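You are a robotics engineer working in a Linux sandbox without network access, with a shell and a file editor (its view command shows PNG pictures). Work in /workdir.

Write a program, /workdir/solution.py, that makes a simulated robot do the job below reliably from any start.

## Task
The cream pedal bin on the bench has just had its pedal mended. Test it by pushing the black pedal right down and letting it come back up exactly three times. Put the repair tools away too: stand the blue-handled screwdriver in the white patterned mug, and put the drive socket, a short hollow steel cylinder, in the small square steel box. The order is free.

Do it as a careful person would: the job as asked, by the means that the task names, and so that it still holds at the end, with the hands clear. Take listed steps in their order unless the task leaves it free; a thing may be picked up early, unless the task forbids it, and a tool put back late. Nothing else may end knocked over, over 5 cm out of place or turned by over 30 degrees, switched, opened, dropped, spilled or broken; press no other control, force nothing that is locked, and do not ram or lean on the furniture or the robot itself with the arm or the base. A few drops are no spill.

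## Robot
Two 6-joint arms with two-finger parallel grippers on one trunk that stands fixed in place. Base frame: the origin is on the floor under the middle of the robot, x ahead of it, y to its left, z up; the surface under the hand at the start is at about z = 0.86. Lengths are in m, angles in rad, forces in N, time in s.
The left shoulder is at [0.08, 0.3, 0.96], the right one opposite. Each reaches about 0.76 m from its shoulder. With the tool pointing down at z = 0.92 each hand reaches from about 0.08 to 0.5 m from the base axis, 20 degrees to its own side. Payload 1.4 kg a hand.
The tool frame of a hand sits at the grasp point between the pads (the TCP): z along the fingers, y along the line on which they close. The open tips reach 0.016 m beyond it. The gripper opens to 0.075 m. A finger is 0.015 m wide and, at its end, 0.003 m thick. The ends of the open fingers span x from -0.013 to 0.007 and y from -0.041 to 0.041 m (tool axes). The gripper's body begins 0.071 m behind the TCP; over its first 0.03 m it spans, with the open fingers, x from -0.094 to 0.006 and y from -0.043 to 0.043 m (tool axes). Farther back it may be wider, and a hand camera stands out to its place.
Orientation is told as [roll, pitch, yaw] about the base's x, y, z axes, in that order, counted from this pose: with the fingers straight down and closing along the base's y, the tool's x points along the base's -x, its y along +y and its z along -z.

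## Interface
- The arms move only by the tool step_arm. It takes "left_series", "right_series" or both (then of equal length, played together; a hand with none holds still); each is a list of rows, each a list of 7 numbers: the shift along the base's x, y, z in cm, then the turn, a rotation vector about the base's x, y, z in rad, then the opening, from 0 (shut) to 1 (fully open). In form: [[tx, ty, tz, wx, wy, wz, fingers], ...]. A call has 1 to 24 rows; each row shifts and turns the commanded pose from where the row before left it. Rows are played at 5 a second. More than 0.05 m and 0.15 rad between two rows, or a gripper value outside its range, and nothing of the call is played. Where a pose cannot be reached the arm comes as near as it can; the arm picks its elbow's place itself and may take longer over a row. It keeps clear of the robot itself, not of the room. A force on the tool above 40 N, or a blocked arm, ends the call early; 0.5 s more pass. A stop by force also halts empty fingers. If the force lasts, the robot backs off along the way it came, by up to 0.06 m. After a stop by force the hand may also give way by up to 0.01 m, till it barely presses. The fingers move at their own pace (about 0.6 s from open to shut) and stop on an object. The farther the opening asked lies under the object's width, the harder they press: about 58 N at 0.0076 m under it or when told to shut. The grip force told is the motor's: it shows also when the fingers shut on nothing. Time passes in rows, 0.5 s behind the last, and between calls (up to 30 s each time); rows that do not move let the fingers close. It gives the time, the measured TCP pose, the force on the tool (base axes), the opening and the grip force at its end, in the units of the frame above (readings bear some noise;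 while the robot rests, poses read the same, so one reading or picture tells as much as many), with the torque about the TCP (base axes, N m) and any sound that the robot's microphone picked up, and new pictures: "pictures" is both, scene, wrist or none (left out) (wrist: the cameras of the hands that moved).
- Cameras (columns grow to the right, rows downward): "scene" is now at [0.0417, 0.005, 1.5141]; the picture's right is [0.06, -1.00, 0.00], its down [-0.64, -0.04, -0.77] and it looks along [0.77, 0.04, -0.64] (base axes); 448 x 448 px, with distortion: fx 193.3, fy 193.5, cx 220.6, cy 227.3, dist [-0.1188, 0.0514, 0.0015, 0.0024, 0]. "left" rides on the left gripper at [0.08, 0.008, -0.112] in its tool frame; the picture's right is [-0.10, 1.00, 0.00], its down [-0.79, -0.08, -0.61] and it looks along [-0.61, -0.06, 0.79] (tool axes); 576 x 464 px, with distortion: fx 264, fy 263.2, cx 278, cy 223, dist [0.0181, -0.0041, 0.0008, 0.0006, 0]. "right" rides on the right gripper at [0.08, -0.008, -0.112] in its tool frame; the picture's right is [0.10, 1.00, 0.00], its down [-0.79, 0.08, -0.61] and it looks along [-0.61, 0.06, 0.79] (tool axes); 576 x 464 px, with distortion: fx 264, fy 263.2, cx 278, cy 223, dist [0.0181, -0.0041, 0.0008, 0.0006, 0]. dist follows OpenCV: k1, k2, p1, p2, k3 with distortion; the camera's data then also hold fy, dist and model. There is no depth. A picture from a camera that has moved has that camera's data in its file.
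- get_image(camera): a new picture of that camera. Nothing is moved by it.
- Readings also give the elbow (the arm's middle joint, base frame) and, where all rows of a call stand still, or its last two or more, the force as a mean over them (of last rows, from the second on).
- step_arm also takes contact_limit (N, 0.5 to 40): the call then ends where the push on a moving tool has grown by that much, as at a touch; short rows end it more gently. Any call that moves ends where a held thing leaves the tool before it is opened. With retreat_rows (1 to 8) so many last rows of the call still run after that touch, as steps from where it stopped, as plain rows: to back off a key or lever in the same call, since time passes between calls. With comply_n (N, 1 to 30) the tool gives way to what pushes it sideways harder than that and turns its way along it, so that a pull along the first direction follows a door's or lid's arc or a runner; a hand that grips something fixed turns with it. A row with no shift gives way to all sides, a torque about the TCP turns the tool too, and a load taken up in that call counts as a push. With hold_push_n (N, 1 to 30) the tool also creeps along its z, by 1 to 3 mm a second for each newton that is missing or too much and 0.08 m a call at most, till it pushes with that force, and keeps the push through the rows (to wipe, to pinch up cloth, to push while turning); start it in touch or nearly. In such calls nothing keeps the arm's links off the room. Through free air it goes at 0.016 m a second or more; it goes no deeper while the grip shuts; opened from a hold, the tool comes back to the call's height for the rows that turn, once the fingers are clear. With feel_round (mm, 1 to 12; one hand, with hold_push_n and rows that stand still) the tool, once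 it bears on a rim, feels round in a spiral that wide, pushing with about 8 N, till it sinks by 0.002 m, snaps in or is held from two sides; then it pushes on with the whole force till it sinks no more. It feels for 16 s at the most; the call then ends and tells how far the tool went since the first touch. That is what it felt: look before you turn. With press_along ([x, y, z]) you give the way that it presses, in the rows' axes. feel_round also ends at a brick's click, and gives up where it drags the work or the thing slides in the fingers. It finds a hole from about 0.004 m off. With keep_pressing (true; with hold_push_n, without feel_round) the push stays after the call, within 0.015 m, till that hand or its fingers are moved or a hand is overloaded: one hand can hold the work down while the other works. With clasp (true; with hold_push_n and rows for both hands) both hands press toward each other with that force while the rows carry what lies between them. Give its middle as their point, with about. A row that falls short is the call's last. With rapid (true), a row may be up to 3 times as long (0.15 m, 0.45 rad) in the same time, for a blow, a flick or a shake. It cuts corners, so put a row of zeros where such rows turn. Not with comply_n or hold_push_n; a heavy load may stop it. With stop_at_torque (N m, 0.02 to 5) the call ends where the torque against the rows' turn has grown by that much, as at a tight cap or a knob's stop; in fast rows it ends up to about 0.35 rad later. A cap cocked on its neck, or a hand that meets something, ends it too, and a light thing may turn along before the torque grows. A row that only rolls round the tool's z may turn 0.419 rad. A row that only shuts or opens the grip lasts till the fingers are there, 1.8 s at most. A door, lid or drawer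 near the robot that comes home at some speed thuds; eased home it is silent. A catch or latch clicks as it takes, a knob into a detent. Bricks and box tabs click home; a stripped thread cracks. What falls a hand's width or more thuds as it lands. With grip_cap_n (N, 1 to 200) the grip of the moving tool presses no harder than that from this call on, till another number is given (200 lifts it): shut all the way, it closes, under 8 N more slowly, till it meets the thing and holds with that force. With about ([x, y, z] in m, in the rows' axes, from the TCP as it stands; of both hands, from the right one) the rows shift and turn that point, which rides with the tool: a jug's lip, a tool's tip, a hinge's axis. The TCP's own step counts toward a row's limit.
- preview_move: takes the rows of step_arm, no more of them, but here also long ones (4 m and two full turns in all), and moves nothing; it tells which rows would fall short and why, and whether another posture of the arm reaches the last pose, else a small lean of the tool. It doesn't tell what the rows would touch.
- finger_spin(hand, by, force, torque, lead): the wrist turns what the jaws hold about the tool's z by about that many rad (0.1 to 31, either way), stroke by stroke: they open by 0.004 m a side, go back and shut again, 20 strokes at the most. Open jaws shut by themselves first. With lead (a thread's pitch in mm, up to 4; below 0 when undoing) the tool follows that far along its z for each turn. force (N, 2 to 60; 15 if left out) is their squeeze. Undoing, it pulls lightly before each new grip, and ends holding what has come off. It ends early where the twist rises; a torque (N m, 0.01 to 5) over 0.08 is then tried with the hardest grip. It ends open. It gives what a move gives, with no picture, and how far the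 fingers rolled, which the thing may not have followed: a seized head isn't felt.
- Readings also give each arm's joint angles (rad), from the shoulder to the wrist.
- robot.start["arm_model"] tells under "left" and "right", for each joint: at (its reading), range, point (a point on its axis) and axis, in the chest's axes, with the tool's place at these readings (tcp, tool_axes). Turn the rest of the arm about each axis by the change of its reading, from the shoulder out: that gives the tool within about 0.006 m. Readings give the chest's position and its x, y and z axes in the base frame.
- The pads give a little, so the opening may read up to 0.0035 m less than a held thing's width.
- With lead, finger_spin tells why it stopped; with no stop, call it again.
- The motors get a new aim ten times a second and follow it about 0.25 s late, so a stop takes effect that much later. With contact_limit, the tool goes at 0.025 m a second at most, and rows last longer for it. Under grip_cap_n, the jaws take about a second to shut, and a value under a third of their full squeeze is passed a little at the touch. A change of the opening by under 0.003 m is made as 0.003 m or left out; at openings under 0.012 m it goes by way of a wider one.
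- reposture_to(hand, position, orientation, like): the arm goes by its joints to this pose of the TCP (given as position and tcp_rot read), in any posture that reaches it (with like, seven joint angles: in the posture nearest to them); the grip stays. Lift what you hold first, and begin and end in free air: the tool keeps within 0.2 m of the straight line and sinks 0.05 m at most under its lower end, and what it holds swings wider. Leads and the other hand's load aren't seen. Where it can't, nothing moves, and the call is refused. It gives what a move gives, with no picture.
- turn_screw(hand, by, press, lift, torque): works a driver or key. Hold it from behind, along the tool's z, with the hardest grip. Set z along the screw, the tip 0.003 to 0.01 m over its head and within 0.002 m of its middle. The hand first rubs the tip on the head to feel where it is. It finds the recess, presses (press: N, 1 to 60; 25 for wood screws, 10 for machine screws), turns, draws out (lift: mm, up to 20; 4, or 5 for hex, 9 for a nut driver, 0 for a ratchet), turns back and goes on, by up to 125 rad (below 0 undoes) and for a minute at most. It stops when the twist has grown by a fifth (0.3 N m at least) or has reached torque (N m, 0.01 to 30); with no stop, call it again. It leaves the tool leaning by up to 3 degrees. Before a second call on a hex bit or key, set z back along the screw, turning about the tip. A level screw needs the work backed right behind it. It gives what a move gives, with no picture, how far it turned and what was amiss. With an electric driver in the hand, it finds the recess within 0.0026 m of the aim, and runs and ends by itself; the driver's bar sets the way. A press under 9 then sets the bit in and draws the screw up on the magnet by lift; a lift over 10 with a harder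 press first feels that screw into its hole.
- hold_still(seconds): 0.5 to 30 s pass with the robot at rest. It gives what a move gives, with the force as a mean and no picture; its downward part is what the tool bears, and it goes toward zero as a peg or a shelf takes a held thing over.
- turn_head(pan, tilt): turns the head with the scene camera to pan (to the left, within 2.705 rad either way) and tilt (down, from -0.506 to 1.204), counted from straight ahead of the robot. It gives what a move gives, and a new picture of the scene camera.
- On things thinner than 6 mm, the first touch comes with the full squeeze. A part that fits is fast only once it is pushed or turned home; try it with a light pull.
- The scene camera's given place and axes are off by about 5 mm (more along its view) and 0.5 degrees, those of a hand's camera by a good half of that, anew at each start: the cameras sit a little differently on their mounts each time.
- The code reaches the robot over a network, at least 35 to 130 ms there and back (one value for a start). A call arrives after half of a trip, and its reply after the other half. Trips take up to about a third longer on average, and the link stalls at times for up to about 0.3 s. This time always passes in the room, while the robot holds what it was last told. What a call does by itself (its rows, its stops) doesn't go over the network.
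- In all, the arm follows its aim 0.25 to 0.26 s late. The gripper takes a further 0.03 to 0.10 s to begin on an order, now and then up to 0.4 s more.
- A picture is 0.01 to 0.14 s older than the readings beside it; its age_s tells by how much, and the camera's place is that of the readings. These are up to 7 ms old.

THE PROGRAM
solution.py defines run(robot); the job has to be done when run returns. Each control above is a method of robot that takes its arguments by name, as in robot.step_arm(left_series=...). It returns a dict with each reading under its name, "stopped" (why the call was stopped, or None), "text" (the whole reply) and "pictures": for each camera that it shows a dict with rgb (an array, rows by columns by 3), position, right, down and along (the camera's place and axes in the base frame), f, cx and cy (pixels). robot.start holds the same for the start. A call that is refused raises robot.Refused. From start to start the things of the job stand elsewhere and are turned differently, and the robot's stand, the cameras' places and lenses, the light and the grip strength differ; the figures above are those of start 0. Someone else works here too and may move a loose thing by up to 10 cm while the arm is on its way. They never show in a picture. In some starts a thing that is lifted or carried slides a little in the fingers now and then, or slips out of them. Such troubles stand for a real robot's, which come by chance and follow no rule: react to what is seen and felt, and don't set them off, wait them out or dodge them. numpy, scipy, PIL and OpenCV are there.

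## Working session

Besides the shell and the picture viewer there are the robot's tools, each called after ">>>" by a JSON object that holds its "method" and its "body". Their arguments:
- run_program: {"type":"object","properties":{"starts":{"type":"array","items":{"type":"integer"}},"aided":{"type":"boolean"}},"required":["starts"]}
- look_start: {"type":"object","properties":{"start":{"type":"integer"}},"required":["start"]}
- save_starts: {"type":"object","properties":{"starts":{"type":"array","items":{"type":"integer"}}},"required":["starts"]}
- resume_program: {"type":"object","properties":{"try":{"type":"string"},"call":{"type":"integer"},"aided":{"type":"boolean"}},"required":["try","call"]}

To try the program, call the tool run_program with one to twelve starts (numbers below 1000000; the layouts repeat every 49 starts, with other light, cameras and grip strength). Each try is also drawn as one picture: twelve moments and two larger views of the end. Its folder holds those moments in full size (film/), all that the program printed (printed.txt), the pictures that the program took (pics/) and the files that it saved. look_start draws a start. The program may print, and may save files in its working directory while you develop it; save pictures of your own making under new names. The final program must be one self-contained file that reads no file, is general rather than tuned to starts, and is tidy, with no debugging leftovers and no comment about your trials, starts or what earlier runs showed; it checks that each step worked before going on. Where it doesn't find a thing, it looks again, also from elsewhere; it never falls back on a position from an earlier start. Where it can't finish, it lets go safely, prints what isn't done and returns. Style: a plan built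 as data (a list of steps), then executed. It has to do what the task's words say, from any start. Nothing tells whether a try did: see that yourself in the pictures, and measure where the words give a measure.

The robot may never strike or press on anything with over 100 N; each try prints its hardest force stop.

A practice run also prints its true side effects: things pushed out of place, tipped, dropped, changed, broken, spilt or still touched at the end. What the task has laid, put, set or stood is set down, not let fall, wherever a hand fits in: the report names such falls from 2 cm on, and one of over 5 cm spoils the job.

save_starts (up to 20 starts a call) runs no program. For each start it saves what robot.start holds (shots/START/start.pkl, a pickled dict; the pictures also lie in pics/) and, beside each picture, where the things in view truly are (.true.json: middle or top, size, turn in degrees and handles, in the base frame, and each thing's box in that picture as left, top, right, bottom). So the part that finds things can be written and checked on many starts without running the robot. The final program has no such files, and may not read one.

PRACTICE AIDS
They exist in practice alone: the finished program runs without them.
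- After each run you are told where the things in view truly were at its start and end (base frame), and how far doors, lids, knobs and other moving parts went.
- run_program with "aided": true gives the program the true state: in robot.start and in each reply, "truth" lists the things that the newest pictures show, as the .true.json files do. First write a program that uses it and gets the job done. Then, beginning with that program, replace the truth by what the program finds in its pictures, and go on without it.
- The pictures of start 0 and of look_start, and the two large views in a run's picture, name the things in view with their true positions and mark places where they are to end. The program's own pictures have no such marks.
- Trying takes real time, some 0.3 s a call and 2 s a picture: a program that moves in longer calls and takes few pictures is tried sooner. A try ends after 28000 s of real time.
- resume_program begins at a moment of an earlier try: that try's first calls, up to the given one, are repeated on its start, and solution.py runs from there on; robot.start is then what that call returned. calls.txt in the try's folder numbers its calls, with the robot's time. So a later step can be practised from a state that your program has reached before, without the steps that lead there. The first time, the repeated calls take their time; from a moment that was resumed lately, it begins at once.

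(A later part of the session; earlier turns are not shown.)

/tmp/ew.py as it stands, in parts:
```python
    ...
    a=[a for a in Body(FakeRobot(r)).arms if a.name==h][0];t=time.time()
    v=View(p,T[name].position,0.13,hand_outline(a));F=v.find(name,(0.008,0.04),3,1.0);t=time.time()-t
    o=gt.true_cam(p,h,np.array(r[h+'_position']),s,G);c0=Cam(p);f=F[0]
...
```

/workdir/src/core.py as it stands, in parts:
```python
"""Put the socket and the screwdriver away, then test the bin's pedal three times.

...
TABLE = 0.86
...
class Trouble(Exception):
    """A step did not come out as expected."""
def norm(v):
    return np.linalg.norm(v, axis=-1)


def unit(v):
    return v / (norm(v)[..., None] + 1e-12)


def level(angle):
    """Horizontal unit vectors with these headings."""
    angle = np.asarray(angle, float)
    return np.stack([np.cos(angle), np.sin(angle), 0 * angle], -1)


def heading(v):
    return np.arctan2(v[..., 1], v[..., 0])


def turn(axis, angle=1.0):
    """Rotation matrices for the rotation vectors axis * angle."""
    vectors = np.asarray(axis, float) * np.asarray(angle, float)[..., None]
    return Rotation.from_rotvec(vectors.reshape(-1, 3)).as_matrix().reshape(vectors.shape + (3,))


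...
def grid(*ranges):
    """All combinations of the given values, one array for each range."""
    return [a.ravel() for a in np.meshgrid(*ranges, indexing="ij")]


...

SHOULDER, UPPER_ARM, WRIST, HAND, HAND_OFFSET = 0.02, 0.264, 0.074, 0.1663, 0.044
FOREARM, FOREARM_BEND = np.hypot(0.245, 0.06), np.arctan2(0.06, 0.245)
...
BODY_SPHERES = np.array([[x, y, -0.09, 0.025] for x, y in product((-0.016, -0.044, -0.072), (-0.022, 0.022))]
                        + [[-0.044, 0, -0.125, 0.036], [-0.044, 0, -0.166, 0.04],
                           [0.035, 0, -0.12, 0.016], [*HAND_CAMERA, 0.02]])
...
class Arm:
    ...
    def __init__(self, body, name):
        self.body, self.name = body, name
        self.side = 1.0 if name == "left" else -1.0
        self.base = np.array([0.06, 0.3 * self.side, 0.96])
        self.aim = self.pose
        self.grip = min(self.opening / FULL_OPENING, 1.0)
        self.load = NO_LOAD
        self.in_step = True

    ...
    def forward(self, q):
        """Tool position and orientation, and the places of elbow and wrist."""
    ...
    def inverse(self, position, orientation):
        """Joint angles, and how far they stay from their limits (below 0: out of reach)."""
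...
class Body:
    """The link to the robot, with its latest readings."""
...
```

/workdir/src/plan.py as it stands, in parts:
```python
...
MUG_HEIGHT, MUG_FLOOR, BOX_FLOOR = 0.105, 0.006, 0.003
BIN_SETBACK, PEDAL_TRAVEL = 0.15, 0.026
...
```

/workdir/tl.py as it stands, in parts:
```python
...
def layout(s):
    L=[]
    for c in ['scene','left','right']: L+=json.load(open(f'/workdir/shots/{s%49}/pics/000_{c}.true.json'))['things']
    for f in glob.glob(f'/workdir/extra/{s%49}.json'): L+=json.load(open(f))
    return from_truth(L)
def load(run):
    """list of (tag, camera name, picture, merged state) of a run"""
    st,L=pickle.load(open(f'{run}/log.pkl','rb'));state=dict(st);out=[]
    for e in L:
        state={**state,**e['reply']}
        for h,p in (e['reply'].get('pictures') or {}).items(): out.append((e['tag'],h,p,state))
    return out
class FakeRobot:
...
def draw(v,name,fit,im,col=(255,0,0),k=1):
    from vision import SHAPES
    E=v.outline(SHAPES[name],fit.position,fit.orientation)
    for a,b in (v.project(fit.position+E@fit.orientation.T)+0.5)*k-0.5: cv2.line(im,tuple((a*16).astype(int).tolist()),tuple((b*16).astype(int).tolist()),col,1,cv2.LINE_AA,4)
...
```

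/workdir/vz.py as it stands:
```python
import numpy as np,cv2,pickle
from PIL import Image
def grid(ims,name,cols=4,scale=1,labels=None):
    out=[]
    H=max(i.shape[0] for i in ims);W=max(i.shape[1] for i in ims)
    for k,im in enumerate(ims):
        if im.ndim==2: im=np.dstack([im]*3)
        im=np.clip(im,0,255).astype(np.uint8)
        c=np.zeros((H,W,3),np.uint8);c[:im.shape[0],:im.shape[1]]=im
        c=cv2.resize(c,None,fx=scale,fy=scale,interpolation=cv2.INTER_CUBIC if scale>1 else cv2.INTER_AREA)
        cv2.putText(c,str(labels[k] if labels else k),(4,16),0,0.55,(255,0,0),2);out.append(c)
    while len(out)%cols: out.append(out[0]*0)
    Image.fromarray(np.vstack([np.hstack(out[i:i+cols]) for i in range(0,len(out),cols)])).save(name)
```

View /workdir/viz/m.png

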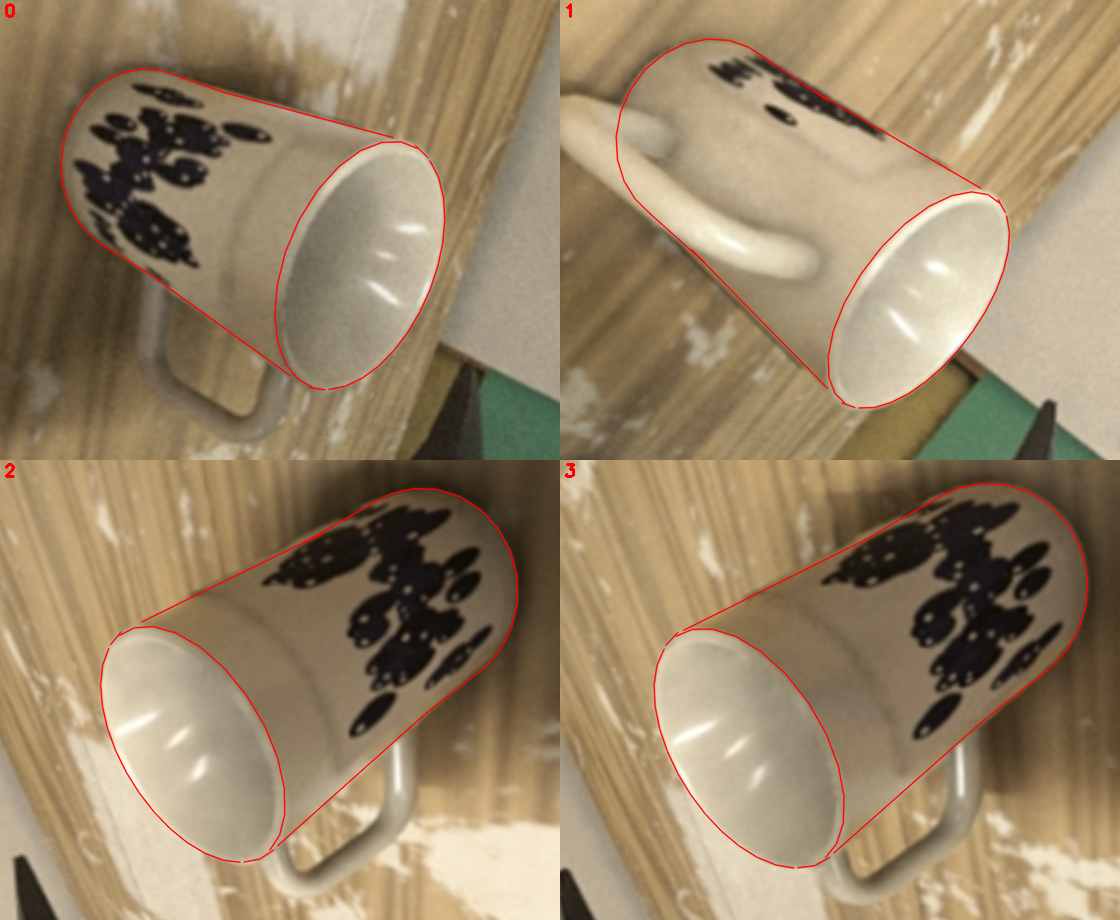

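```bash
cd /workdir && head -c 2500 runs/012_start46/printed.txt; echo ------; head -c 2500 runs/014_start30/printed.txt; echo -----; head -c 1800 runs/012_start22/printed.txt; grep -rh "heard" runs/012_start22/printed.txt | head -3; python - <<'E'
import pickle,glob
S=set()
for f in glob.glob('/workdir/runs/01[0-4]*/log.pkl'):
    L=pickle.load(open(f,'rb'))
    def walk(x):
        if isinstance(x,dict):
            if x.get('heard'): S.add(('heard',str(x['heard'])))
            if x.get('stopped'): S.add(('stopped',str(x['stopped'])[:160]))
            for k,v in x.items():
                if k!='pictures': walk(v)
        elif isinstance(x,(list,tuple)):
            for v in x: walk(v)
    walk(L)
for s in sorted(S)[:14]: print(s)
E
```

```text
F2 z0.9382 Fz1.4 a0.0 |F4 z0.9376 Fz2.0 a0.0 |F6 z0.9368 Fz3.6 a0.0 |F9 z0.9356 Fz7.0 a0.0 |F11 z0.9345 Fz7.6 a0.0 |F13 z0.9341 Fz11.4 a0.0 |F15 z0.9326 Fz12.9 a0.0 |F17 z0.9318 Fz13.5 a0.0 |F19 z0.9404 Fz1.0 a-0.0 |stopped in row 2 (left hand): the arm was blocked (hand on something outside); the commanded pose is now the measured one
------
a row 8 [0.05 0.03 0.  ] lag 38 dq [0.052 0.013 0.024] Fr [-5.0, -1.0, 7.8] dp [-0. -1. -1.] 
b row 8 [0.05 0.03 0.08] lag 53 dq [0.051 0.026 0.078] Fr [-4.4, -0.4, 7.5] dp [-2. -1. -1.] 
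c row 10 [0.08 0.05 0.05] lag 70 dq [0.08  0.038 0.064] Fr [-6.7, -1.5, 14.1] dp [-1. -1. -3.] 
d row 10 [0.08 0.05 0.15] lag 90 dq [0.077 0.046 0.145] Fr [-2.1, -0.4, 11.5] dp [-2.  0. -3.] 
e row 10 [0.08 0.05 0.2 ] lag 107 dq [0.079 0.056 0.204] Fr [-1.6, 0.1, -0.5] dp [3. 1. 2.] ): the arm was blocked (hand on 
f row 10 [0.08 0.05 0.25] lag 120 dq [0.079 0.058 0.259] Fr [0.8, 0.3, 0.5] dp [4. 1. 4.] ): the arm was blocked (hand on 
g row 10 [0.12 0.07 0.1 ] lag 107 dq [0.116 0.064 0.105] Fr [-9.9, -2.0, 18.1] dp [-1. -0. -4.] 
h row 10 [0.12 0.07 0.2 ] lag 125 dq [0.116 0.067 0.189] Fr [-2.2, -0.8, 17.7] dp [-3. -1. -5.] 
i row 10 [0.15 0.09 0.12] lag 130 dq [0.144 0.068 0.146] Fr [-9.7, -2.0, 23.6] dp [-2. -1. -8.] 
j row 10 [0.17 0.1  0.12] lag 141 dq [0.16  0.071 0.153] Fr [-12.3, -2.9, 25.6] dp [ -3.   0. -11.] 
k row 12 [0.19 0.1  0.12] lag 148 dq [0.176 0.08  0.138] Fr [-11.6, -2.6, 28.8] dp [ -4.   1. -12.] 
l row 12 [0.15 0.12 0.2 ] lag 167 dq [0.159 0.083 0.259] Fr [-2.3, 0.3, 1.2] dp [ 1. -0. -0.] ): the arm was blocked (hand on 
m row 22 [0.22 0.11 0.11] lag 177 dq [0.224 0.091 0.144] Fr [-2.5, 0.7, 2.5] dp [ 1. -0. -0.] ): the arm was blocked (hand on 
n row 24 [0.16 0.1  0.4 ] lag 198 dq [0.16  0.102 0.391] Fr [-6.6, -0.8, 5.1] dp [-1.  1.  0.] ): the arm was blocked (hand on 
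-----
F2 z0.9285 Fz1.4 a-0.0 |F4 z0.911 Fz1.7 a-0.0 |F6 z0.905 Fz9.7 a0.0 |F9 z0.9025 Fz13.1 a0.4 |F11 z0.8998 Fz12.7 a0.8 |F13 z0.8934 Fz14.0 a2.2 |F15 z0.8762 Fz10.1 a5.0 click|F17 z0.864 Fz20.6 a-0.0 |F19 z0.8583 Fz26.0 a-0.0 thud|F21 z0.8574 Fz31.8 a-0.0 |F23 z0.8665 Fz1.0 a-0.0 |stopped in row 2 (left hand): the force on the tool passed its limit at 45 N (the readings are from after the stop); the commanded pose is now the measured one
('heard', 'click')
('heard', 'thud')
('stopped', 'stopped in row 10 (left hand): the arm was blocked (hand on something outside); the commanded pose is now the measured one')
('stopped', 'stopped in row 11 (right hand): the arm was blocked (hand on something outside); the commanded pose is now the measured one')
('stopped', 'stopped in row 12 (left hand): the arm was blocked (hand on something outside); the commanded pose is now the measured one')
('stopped', 'stopped in row 13 (right hand): the arm was blocked (hand on something outside); the commanded pose is now the measured one')
('stopped', 'stopped in row 14 (left hand): the arm was blocked (hand on something outside); the commanded pose is now the measured one')
('stopped', 'stopped in row 2 (left hand): the arm was blocked (hand on something outside); the commanded pose is now the measured one')
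('stopped', 'stopped in row 2 (left hand): the force on the tool passed its limit at 45 N (the readings are from after the stop); the commanded pose is now the measured one')
('stopped', 'stopped in row 22 (left hand): the arm was blocked (hand on something outside); the commanded pose is now the measured one')
('stopped', 'stopped in row 22 (right hand): the arm was blocked (hand on something outside); the commanded pose is now the measured one')
('stopped', 'stopped in row 23 (left hand): the arm was blocked (hand on something outside); the commanded pose is now the measured one')
('stopped', 'stopped in row 24 (left hand): the arm was blocked (hand on something outside); the commanded pose is now the measured one')
('stopped', 'stopped in row 7 (left hand): the arm was blocked (hand on something outside); the commanded pose is now the measured one')
```

```bash
cd /workdir && cat > src/vision.py <<'E'
from plan import *  # dev

# ---------------------------------------------------------------- seeing

# edges: pairs of end points; normals: of the two faces at each edge; cues: (colour, weight, points that have it);
# rest: height of the origin over the bench; yaws and pitch: how finely to search; good: the least score of a find.
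Shape = namedtuple("Shape", "edges normals cues rest yaws pitch good")
Fit = namedtuple("Fit", "score position orientation")

# How far height and lean may be off, the heights to search at, the places to try at each, the finest blur in pixels.
Style = namedtuple("Style", "height lean levels seeds blur")
FROM_HEAD = Style(0.001, 0.003, [0.0], 4, 0.6)
FROM_HAND = Style(0.007, 0.04, [-0.012, 0.0, 0.012], 2, 1.0)


def circle(radius, count, height=0.0):
    return radius * level(np.arange(count) * 2 * np.pi / count) + height * Z


def block(xs, ys, zs):
    return np.stack(grid(xs, ys, zs), -1)


def plate(half_x, half_y, corner):
    """A rectangle with rounded corners."""
    arcs = corner * level((np.arange(4)[:, None] + np.linspace(0, 1, 4)) * np.pi / 2)
    return (arcs + (np.sign(circle(1, 8)[1::2]) * [half_x - corner, half_y - corner, 0])[:, None]).reshape(-1, 3)


def solid(section, profile, piece, orientation=np.eye(3), offset=(0, 0, 0)):
    """Short edges of a body whose section is scaled along a profile of (height, scale), with their faces' normals."""
    rings = np.array([scale * section + height * Z for height, scale in profile]) @ orientation.T + offset
    onward = np.roll(rings, -1, 1)
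    faces = unit(np.cross((onward - rings)[1:] + (onward - rings)[:-1], np.diff(rings, axis=0)))
    ends = [(rings[1:-1], onward[1:-1]), (rings[:-1], rings[1:])]
    sides = [(faces[:-1], faces[1:]), (faces, np.roll(faces, 1, 1))]
    ends, sides = (np.vstack([np.stack(pair, 2).reshape(-1, 2, 3) for pair in pairs]) for pairs in (ends, sides))
    cuts = [np.linspace(a, b, int(norm(b - a) / piece + 0.8) + 1) for a, b in ends]
    edges = np.vstack([np.stack([cut[:-1], cut[1:]], 1) for cut in cuts])
    return edges, np.repeat(sides, [len(cut) - 1 for cut in cuts], 0)


def joined(*solids):
    return [np.vstack(parts) for parts in zip(*solids)]


ROUND, LYING = circle(1.0, 28), turn(Y, np.pi / 2)
SOCKET_PROFILE = [(-0.015, 0.0129), (-0.015, 0.013), (0.015, 0.0135), (0.015, 0.0134)]
BORE_PROFILE = [(0.015, 0.0091), (0.015, 0.009), (0.0149, 0.009)]
HANDLE_PROFILE = [(-0.038, 0.0059), (-0.038, 0.006), (-0.027, 0.0137), (0.022, 0.0137), (0.043, 0.0088),
                  (0.057, 0.0116), (0.062, 0.003), (0.1, 0.003)]
BOX_PROFILE = [(0, 0.0508), (0, 0.0509), (0.025, 0.0509), (0.025, 0.0508)]
MUG_PROFILE = [(0.001, 0.0339), (0.001, 0.034), (0.03, 0.036), (0.103, 0.043), (0.103, 0.0429)]
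PEDAL_PROFILE = [(-0.008, 0.99), (-0.007, 1), (-0.002, 1), (-0.001, 0.98), (-0.001, 0.97)]
BIN_PROFILE = [(-0.021, 0.1189), (-0.021, 0.119), (0.1, 0.119)]
SHAPES = {
    "socket": Shape(*joined(solid(ROUND, SOCKET_PROFILE, 0.004), solid(ROUND, BORE_PROFILE, 0.0015)),
                    [("black", 1.0, circle(0.004, 5, 0.015)), ("bench", 0.7, circle(0.022, 10, 0.008)),
                     ("bench", 0.3, circle(0.036, 10, -0.005))], 0.015, 1, 0.004, 0.33),
    "screwdriver": Shape(*solid(ROUND, HANDLE_PROFILE, 0.005, LYING),
                         [("blue", 1.0, block(np.linspace(-0.028, 0.052, 7), [-0.004, 0.004], 0)),
                          ("bench", 0.5, block(np.linspace(-0.03, 0.07, 4), [-0.028, 0.028], 0)),
                          ("blue", 1.0, block([-0.021, -0.015], np.linspace(-0.024, 0.024, 13), 0)),
                          ("blue", -1.0, block([0.039, 0.045], np.linspace(-0.024, 0.024, 13), 0))],
                         0.0125, 24, 0.008, 0.3),
    "box": Shape(*solid(circle(1.0, 8)[1::2], BOX_PROFILE, 0.006),
                 [("steel", 1.0, block([-0.024, 0, 0.024], [-0.024, 0, 0.024], [0.008, 0.02])),
                  ("bench", 0.7, circle(0.07, 14, 0.012))], 0.0, 1, 0.008, 0.18),
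    "mug": Shape(*solid(ROUND, MUG_PROFILE, 0.009),
                 [("pale", 1.0, np.vstack([circle(0.028, 9, MUG_HEIGHT), circle(0.012, 3, MUG_HEIGHT)])),
                  ("wood", 0.4, circle(0.075, 14))], 0.0, 1, 0.008, 0.2),
    "pedal": Shape(*joined(solid(plate(0.0245, 0.0475, 0.012), PEDAL_PROFILE, 0.005),
                           solid(circle(1.0, 48), BIN_PROFILE, 0.02, offset=-BIN_SETBACK * X)),
                   [("dark", 1.0, block([-0.012, 0.012], np.linspace(-0.036, 0.036, 4), -0.003)),
                    ("pale", 1.0, block(-0.06, [-0.06, 0, 0.06], [0.0, 0.03, 0.08, 0.15])),
                    ("bench", 0.5, block([0.03, 0.07], [-0.08, 0.08], -0.044))], 0.044, 24, 0.012, 0.2),
}
SHAPES["boxed socket"] = SHAPES["socket"]._replace(cues=SHAPES["socket"].cues[:1], rest=0.015 + BOX_FLOOR)
TWINS = {"screwdriver": [(0.024, np.pi)], "box": [(0.0, np.pi / 4)]}  # shifts and turns that look much alike


def ramp(values, low, high):
    """-1 at low and beyond, 1 at high and beyond."""
    return np.clip(2 * (values - low) / (high - low) - 1, -1, 1)


def placed(points, positions, orientations):
    return positions[:, None] + points.reshape(-1, 3) @ orientations.swapaxes(1, 2)


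class View:
    """A picture without lens distortion. Its colours count from those of the bench around a point."""

    def __init__(self, picture, around, reach, hidden):
        height, width = picture["rgb"].shape[:2]
        lens = np.array([[picture["f"], 0, picture["cx"]], [0, picture["fy"], picture["cy"]], [0, 0, 1]])
        straight = lens + np.outer([30, 30, 0], Z)
        sources = cv2.initUndistortRectifyMap(lens, np.array(picture["dist"], float), None, straight,
                                              (width + 60, height + 60), cv2.CV_32FC1)
        self.origin = np.array(picture["position"])
        self.projection = (straight @ np.array([picture[axis] for axis in ("right", "down", "along")])).T
        self.seen = cv2.remap(np.ones((height, width), np.float32), *sources, cv2.INTER_NEAREST)
        self.colours, self.grains = {}, {}
        self.hide(hidden)
        image = cv2.remap(picture["rgb"].astype(np.float32), *sources, cv2.INTER_LINEAR, None, cv2.BORDER_REPLICATE)
        red, green, blue = np.log(image + 6).transpose(2, 0, 1)
        self.tones = np.dstack([(red + 2 * green + blue) / 4, blue - red, green - (red + blue) / 2])
        self.tones[..., 1:] = cv2.GaussianBlur(self.tones[..., 1:], (0, 0), 0.8)
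        self.tones -= self.wood_tones(around * [1, 1, 0] + TABLE * Z, reach)
        self.colours = self.judge_colours()

    def project(self, points):
        scaled = (points - self.origin) @ self.projection
        return (scaled[..., :2] / np.maximum(scaled[..., 2:], 0.01)).clip(-9999, 9999).astype(np.float32)

    def sample(self, image, points):
        return cv2.remap(image, self.project(points.reshape(-1, *points.shape[-2:])), None, cv2.INTER_LINEAR)

    def hide(self, bodies):
        """Disregard what lies within the outline of each set of points."""
        for corners, image in product(bodies, [self.seen, *self.colours.values(), *self.grains.values()]):
            cv2.fillConvexPoly(image, cv2.convexHull(self.project(corners).astype(np.int32)), 0)

    def wood_tones(self, around, reach):
        spots = around + np.array([circle(share * reach, 30) for share in np.linspace(0.3, 1.0, 10)])
        tones = self.sample(self.tones, spots)[self.sample(self.seen, spots) > 0.9]
        if len(tones) < 10:
            raise Trouble("the bench is out of sight")
        tones = tones[tones[:, 0] >= np.percentile(tones[:, 0], 90) - 0.8]
        return np.median(tones[tones[:, 1] <= np.percentile(tones[:, 1], 60)], 0)

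    def judge_colours(self):
        """For each colour a map from -1 (not it) to 1 (it); 0 where nothing is seen."""
        light, cool, leafy = self.tones.transpose(2, 0, 1)
        plain = ramp(np.abs(leafy + 0.03), 0.22, 0.12)
        tests = {"black": [ramp(light, -0.2, -1.3)],
                 "dark": [ramp(light, -0.25, -0.65)],
                 "blue": [ramp(cool, 0.25, 0.75), plain],
                 "steel": [ramp(cool, 0.08, 0.24), ramp(cool, 0.75, 0.55), ramp(light, 0.15, -0.1), plain],
                 "pale": [ramp(cool, 0.04, 0.17), ramp(light, -0.5, -0.15), plain],
                 "wood": [ramp(np.abs(cool), 0.22, 0.1), ramp(light, -1.2, -0.7), plain],
                 "bench": [ramp(light - 2 * cool, -0.9, -0.45), plain]}
        return {colour: np.min(maps, 0) * self.seen for colour, maps in tests.items()}

    def grain(self, blur):
        """Where the picture has edges, and how they run (as cosine and sine of twice their angle)."""
        if blur not in self.grains:
            down, right = np.gradient(blur * cv2.GaussianBlur(self.tones[..., :2], (0, 0), blur), axis=(0, 1))
            parts = np.stack([down ** 2 - right ** 2, -2 * down * right, down ** 2 + right ** 2], 2).sum(-1)
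            parts = cv2.GaussianBlur(parts, (0, 0), 0.6 * blur)
            strength = np.sqrt(parts[..., 2:]) + 1e-4
            self.grains[blur] = parts[..., :2] * self.seen[..., None] / (strength * (strength + 0.06))
        return self.grains[blur]

    def colour_score(self, shape, positions, orientations):
        scores = [self.sample(self.colours[colour], placed(points, positions, orientations)).mean(1)
                  for colour, _, points in shape.cues]
        return np.average(scores, 0, [weight for _, weight, _ in shape.cues])

    def outline(self, shape, position, orientation):
        """The edges that show from here: creases of faces in sight, and the silhouette."""
        sights = (self.origin - position) @ orientation - shape.edges.mean(1)
        facing = (shape.normals * sights[:, None]).sum(-1) > 0
        crease = shape.normals.prod(1).sum(-1) < 0.5
        return shape.edges[np.where(crease, facing.any(1), facing[:, 0] != facing[:, 1])]

    def edge_score(self, edges, positions, orientations, blur):
        ends = self.project(placed(edges, positions, orientations))
        first, second = ends[:, ::2], ends[:, 1::2]
        (right, down), length = (second - first).transpose(2, 0, 1), norm(second - first) + 1e-3
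        grain = cv2.remap(self.grain(blur), (first + second) / 2, None, cv2.INTER_LINEAR)
        agreement = (grain[..., 0] * (right ** 2 - down ** 2) + grain[..., 1] * 2 * right * down) / length ** 2
        return np.average(agreement, 1, length / norm(edges[:, 1] - edges[:, 0]))

    def refine(self, shape, seed, style):
        """Shift and turn a shape until it fits best, by drawing ever closer samples.
        Height is varied along the line of sight, which leaves the shape in place in the picture."""
        sight = unit(seed.position - self.origin)
        shifts = np.array([X, Y, sight / max(abs(sight[2]), 0.4)])
        doubt = np.array([1.0, 1.0, style.height, style.lean, style.lean, 9.0])
        scatter = np.diag(np.square([*[0.7 * shape.pitch] * 2, *doubt[2:5], np.pi / max(shape.yaws, 8)]))
        random, middle = np.random.default_rng(0), np.zeros(6)
        for blur in (3, 3, 3, 2, 2, 2, 1.4, 1.4, 1.4, 1, 1, 1, 1):
            samples = np.vstack([middle, random.multivariate_normal(middle, scatter, 120)])
            positions = seed.position + samples[:, :3] @ shifts
            orientations = turn(samples[:, 3:] * [1, 1, 0]) @ turn(Z, samples[:, 5]) @ seed.orientation
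            edges = self.outline(shape, positions[0], orientations[0])
            sharp = self.edge_score(edges, positions, orientations, blur * style.blur)
            coloured = self.colour_score(shape, positions, orientations)
            best = np.argsort(0.004 * np.square(samples / doubt).sum(1) - sharp - 0.5 * coloured)[:15]
            scatter = 0.3 * scatter + 0.7 * (samples[best] - middle).T @ (samples[best] - middle) / len(best)
            middle = samples[best].mean(0)
        return Fit(sharp[best[0]] * max(coloured[best[0]], 0), positions[best[0]], orientations[best[0]])

    def seeds(self, shape, style, around, reach):
        """The places, well apart and within an arm's length, that suit the shape best at a first glance."""
        steps = np.arange(-reach, reach, shape.pitch)
        spots = block(steps, steps, 0.0)
        spots = around + spots[(norm(spots) < reach) & (norm(np.abs(around + spots) - SHOULDER_PLACE) < 0.82)]
        if not len(spots):
            return
        yaws = turn(Z, np.arange(shape.yaws) * 2 * np.pi / shape.yaws)
        parts = np.array_split(spots, len(spots) // 20000 + 1)
        scores = np.array([np.hstack([self.colour_score(shape, part, yaw[None]) for part in parts]) for yaw in yaws])
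        likely = np.argsort(-scores.max(0))[:shape.yaws > 1 and 400 or 2500]
        spots, yaws, scores = spots[likely], yaws[scores.argmax(0)[likely]], scores.max(0)[likely]
        scores += 2 * self.edge_score(self.outline(shape, self.origin - 9 * Z, np.eye(3)), spots, yaws, 2 * style.blur)
        for _ in range(style.seeds):
            best = scores.argmax()
            if scores[best] > 0.3:
                yield Fit(scores[best], spots[best], yaws[best])
            scores[norm(spots - spots[best]) < 0.025] = 0

    def fits(self, name, style, around, reach, hint=None):
        """Fits of a shape within reach of a point, the best first. A hint is a pose to try as well."""
        shape = SHAPES[name]
        seeds = [seed for height in style.levels for seed in self.seeds(shape, style, around + height * Z, reach)]
        seeds += [Fit(0, seed.position + shift * seed.orientation[:, 0], turn(Z, angle) @ seed.orientation)
                  for seed, (shift, angle) in product(seeds, TWINS.get(name, []))]
        fits = [self.refine(shape, seed, style) for seed in seeds + [hint] * bool(hint)]
        return sorted(fits, key=lambda fit: -fit.score)


BALL = unit(block([-1, 0, 1], [-1, 0, 1], [-1, 0, 1]))


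def capsule(centres, radii):
    return (np.array(centres)[:, None] + np.reshape(radii, (-1, 1, 1)) * BALL).reshape(-1, 3)


def hand_outline(arm):
    """Corners of the fingers, of the gripper's body and of what it holds."""
    position, orientation = arm.pose
    finger = np.vstack([block([-0.013, 0.006], [0, 0.003], 0.016), block([-0.06, 0.008], [0, 0.033], -0.06)])
    finger += arm.opening / 2 * Y
    parts = [finger, finger * [1, -1, 1], block([-0.09, 0.01], [-0.058, 0.058], [-0.068, -0.13])]
    return [position + corners @ orientation.T for corners in parts]


def load_outline(arm):
    position, orientation = arm.pose
    centres = position + arm.load[:, :3] @ orientation.T
    return [capsule(centres[k:k + 2], arm.load[k:k + 2, 3] + 0.003) for k in range(len(centres))]


def arm_outline(arm):
    position, orientation = arm.pose
    _, _, elbow, wrist = arm.forward(arm.inverse(position, orientation)[0])
    hand = position + BODY_SPHERES[:, :3] @ orientation.T
    parts = [([arm.base, elbow], 0.055), ([elbow, wrist], 0.05), ([wrist, hand[7]], 0.045), (hand[:8], 0.03),
             (hand[8:], 0.02)]
    return [capsule(*part) for part in parts] + hand_outline(arm) + load_outline(arm)


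def bin_outline(pedal):
    body = np.vstack([circle(0.122, 16, -0.04), circle(0.135, 16, 0.31)]) - BIN_SETBACK * X
    return [pedal.position + corners @ turn(Z, heading(pedal.axis)).T for corners in (body, plate(0.026, 0.05, 0.01))]


def front_edge(view, pedal):
    """How far in front of the pedal the lit top of the bench ends."""
    forths = np.arange(0.08, 0.5, 0.005)
    spots = block(forths, np.linspace(-0.4, 0.4, 40), TABLE) @ turn(Z, heading(pedal.axis)).T
    spots = spots.reshape(len(forths), -1, 3) + pedal.position * [1, 1, 0]
    light, seen = view.sample(view.tones, spots)[..., 0], view.sample(view.seen, spots) > 0.9
    ended = ((light > -0.25) & seen).sum(1) < 0.25 * seen.sum(1)
    return forths[np.argmax(ended)] if ended.any() else forths[-1]
E
python - <<'E'
s=open('/workdir/src/core.py').read()
s=s.replace("SHOULDER, UPPER_ARM, WRIST","SHOULDER_PLACE = np.array([0.06, 0.3, 0.96])\nSHOULDER, UPPER_ARM, WRIST")
s=s.replace("np.array([0.06, 0.3 * self.side, 0.96])","SHOULDER_PLACE * [1, self.side, 1]")
open('/workdir/src/core.py','w').write(s)
s=open('/tmp/ew.py').read()
s=s.replace("v=View(p,T[name].position,0.13,hand_outline(a));F=v.find(name,(0.008,0.04),3,1.0)","v=View(p,T[name].position,0.1,hand_outline(a));F=v.fits(name,FROM_HAND,T[name].position,0.13)")
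open('/tmp/ew.py','w').write(s)
E
python /tmp/ew.py
```

```text
26 socket far        score 0.66 next 0.14 ncc 0.66 err [ 0.9  0.7 -2.6] up [ 1.4 -0.3] read dz 1.0 0.5s
26 socket near       score 0.65 next 0.15 ncc 0.63 err [ 0.3  0.1 -1.5] up [ 1.9 -0.2] read dz 2.2 0.5s
26 box far           score 0.57 next 0.00 ncc 0.76 err [ 1.6  1.1 -4.5] up [1.8 0.2] read dz -0.0 0.5s
26 screwdriver far   score 0.63 next 0.29 ncc 0.85 err [-1.   1.  -0.8] up [-0.4 -0.2] read dz -0.3 0.9s
26 screwdriver near  score 0.59 next 0.30 ncc 0.83 err [-0.6  1.4 -1.3] up [-0.6 -1. ] read dz -0.7 1.1s
26 mug               score 0.44 next 0.21 ncc 0.15 err [ 4.9 -3.2 10.5] up [ 0.1 -2.8] read dz 18.7 0.4s
26 pedal far         score 0.50 next 0.00 ncc 0.95 err [-1.5  1.4  3.6] up [ 3.1 -1.2] read dz 6.1 0.6s
26 pedal near        score 0.36 next 0.16 ncc 0.93 err [-1.8  1.5  5.4] up [3.2 1.2] read dz 6.8 0.7s
27 socket far        score 0.70 next 0.09 ncc 0.79 err [ 0.7 -0.3 -0.1] up [0.8 0.5] read dz -1.4 0.7s
27 socket near       score 0.69 next 0.09 ncc 0.79 err [ 0.7 -0.1  0.3] up [-0.  1.] read dz -1.3 0.5s
27 box far           score 0.45 next 0.00 ncc 0.73 err [ 2.2 -1.2 -2.1] up [ 0.2 -0.9] read dz -2.1 0.7s
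27 screwdriver far   score 0.76 next 0.41 ncc 0.64 err [-2.4 -1.4  5.7] up [1.8 2.4] read dz 5.0 1.2s
27 screwdriver near  score 0.75 next 0.17 ncc 0.75 err [-2.7 -1.7  4.8] up [2.1 2.3] read dz 3.5 1.1s
27 mug               score 0.43 next 0.31 ncc 0.55 err [ 9.6 -2.1  2.9] up [-1.2  1.2] read dz 7.0 0.4s
27 pedal far         score 0.47 next 0.00 ncc 0.90 err [ 2.8  0.4 -0.9] up [ 1.4 -0.8] read dz -4.6 0.6s
27 pedal near        score 0.37 next 0.00 ncc 0.91 err [ 3.3  1.3 -1.8] up [ 2.9 -0. ] read dz -4.7 0.6s
19 socket far        score 0.59 next 0.53 ncc 0.85 err [0.9 0.4 0.2] up [ 2.5 -0.1] read dz 12.7 0.7s
19 socket near       score 0.45 next 0.42 ncc 0.90 err [-21.5 -89.6   0.3] up [9.6 7.9] read dz 10.9 0.7s
19 box far           score 0.48 next 0.22 ncc 0.80 err [ 3.7  2.8 -3.4] up [ 2.2 -1.6] read dz 8.0 0.6s
19 screwdriver far   score 0.61 next 0.30 ncc 0.86 err [ 2.2  0.2 -6.5] up [-0.4  3.1] read dz -13.0 1.1s
19 screwdriver near  score 0.59 next 0.25 ncc 0.87 err [ 2.7 -0.4 -6.5] up [0.4 3.8] read dz -13.4 1.1s
19 mug               score 0.45 next 0.15 ncc 0.79 err [0.9 1.3 1. ] up [-1.1 -1.1] read dz -1.2 0.4s
19 pedal far         score 0.46 next 0.00 ncc 0.65 err [-2.1  2.7  2.3] up [-0.8 -1.6] read dz 13.3 0.5s
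19 pedal near        score 0.32 next 0.30 ncc 0.15 err [ 54.2 -11.1 -27.8] up [8.9 0.9] read dz -26.5 0.5s
32 socket far        score 0.67 next 0.07 ncc 0.75 err [ 1.4  0.9 -3.9] up [ 1.3 -0.4] read dz 4.9 0.5s
32 socket near       score 0.73 next 0.09 ncc 0.57 err [ 1.9  1.3 -3.2] up [-0.  -3.6] read dz 3.5 0.7s
32 box far           score 0.45 next 0.00 ncc 0.87 err [ 1.8  2.5 -3.2] up [ 1.7 -1.2] read dz 2.4 0.5s
32 screwdriver far   score 0.73 next 0.35 ncc 0.90 err [0.7 0.4 0.7] up [-3.3 -1.1] read dz 1.2 0.7s
32 screwdriver near  score 0.67 next 0.30 ncc 0.72 err [ 1.6  0.6 -2.4] up [-4.4 -2.7] read dz 0.1 0.9s
32 mug               score 0.42 next 0.16 ncc 0.82 err [0.4 0.3 1.7] up [-1.3 -1.4] read dz -2.5 0.3s
32 pedal far         score 0.29 next 0.19 ncc 0.85 err [ 0.7  0.5 -1.2] up [-1.8 -0.8] read dz -2.6 0.4s
32 pedal near        score 0.22 next 0.00 ncc 0.86 err [ 0.5  1.1 -0.5] up [-1.5 -1. ] read dz -1.6 0.4s
```

```bash
cd /workdir && cat > /tmp/v.py <<'E'
import sys,pickle,time;sys.path[:0]=['/workdir']
from vz import grid as vgrid
from tl import *
from vision import *
np.set_printoptions(precision=1,suppress=True,linewidth=150)
ims=[];lab=[]
for s in [19,26,27,32]:
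  T=layout(s)
  for tag,h,p,r in load(f'runs/016_start{s}'):
    name=tag.split()[0]
    if h=='scene' or name in('mug','box'): continue
    a=[a for a in Body(FakeRobot(r)).arms if a.name==h][0]
    v=View(p,T[name].position,0.1,hand_outline(a))
    if 'far' in tag: F=v.fits(name,FROM_HAND,T[name].position,0.13);f=F[0]
    else:
        F=[v.refine(SHAPES[name],f,FROM_HAND._replace(height=0.003,lean=0.02))]
        print(s,tag,'%.2f'%F[0].score,1000*(F[0].position-f.position),'elev %.2f'%unit(v.origin-f.position)[2])
    if s==19 and name!='screwdriver':
        im=straight(p,2)
        for g in F[1:4]: draw(v,name,g,im,(0,255,0),2)
        draw(v,name,F[0],im,k=2);ims.append(im[60:560,250:900]);lab.append(tag)
vgrid(ims,'viz/m.png',2,1,lab)
E
python /tmp/v.py
```

```text
19 socket near 0.49 [ 8.6  8.5 -1.4] elev 0.17
19 screwdriver near 0.59 [ 1.5  1.  -0.3] elev 0.80
19 pedal near 0.30 [-2.3  1.5 -1. ] elev 0.28
26 socket near 0.65 [-1.7  2.4 -0.3] elev 0.70
26 screwdriver near 0.59 [-1.1 -0.7  0.3] elev 0.89
26 pedal near 0.35 [-2.3  2.5  0.3] elev 0.86
27 socket near 0.68 [-0.7 -0.5 -0.1] elev 0.79
27 screwdriver near 0.75 [-0.4 -1.6 -1.4] elev 0.74
27 pedal near 0.35 [-0.9  0.1 -0.5] elev 0.88
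32 socket near 0.73 [-1.9 -0.7 -1.3] elev 0.72
32 screwdriver near 0.67 [ 1.5  0.3 -1. ] elev 0.94
32 pedal near 0.22 [0.7 0.6 1. ] elev 0.49
```

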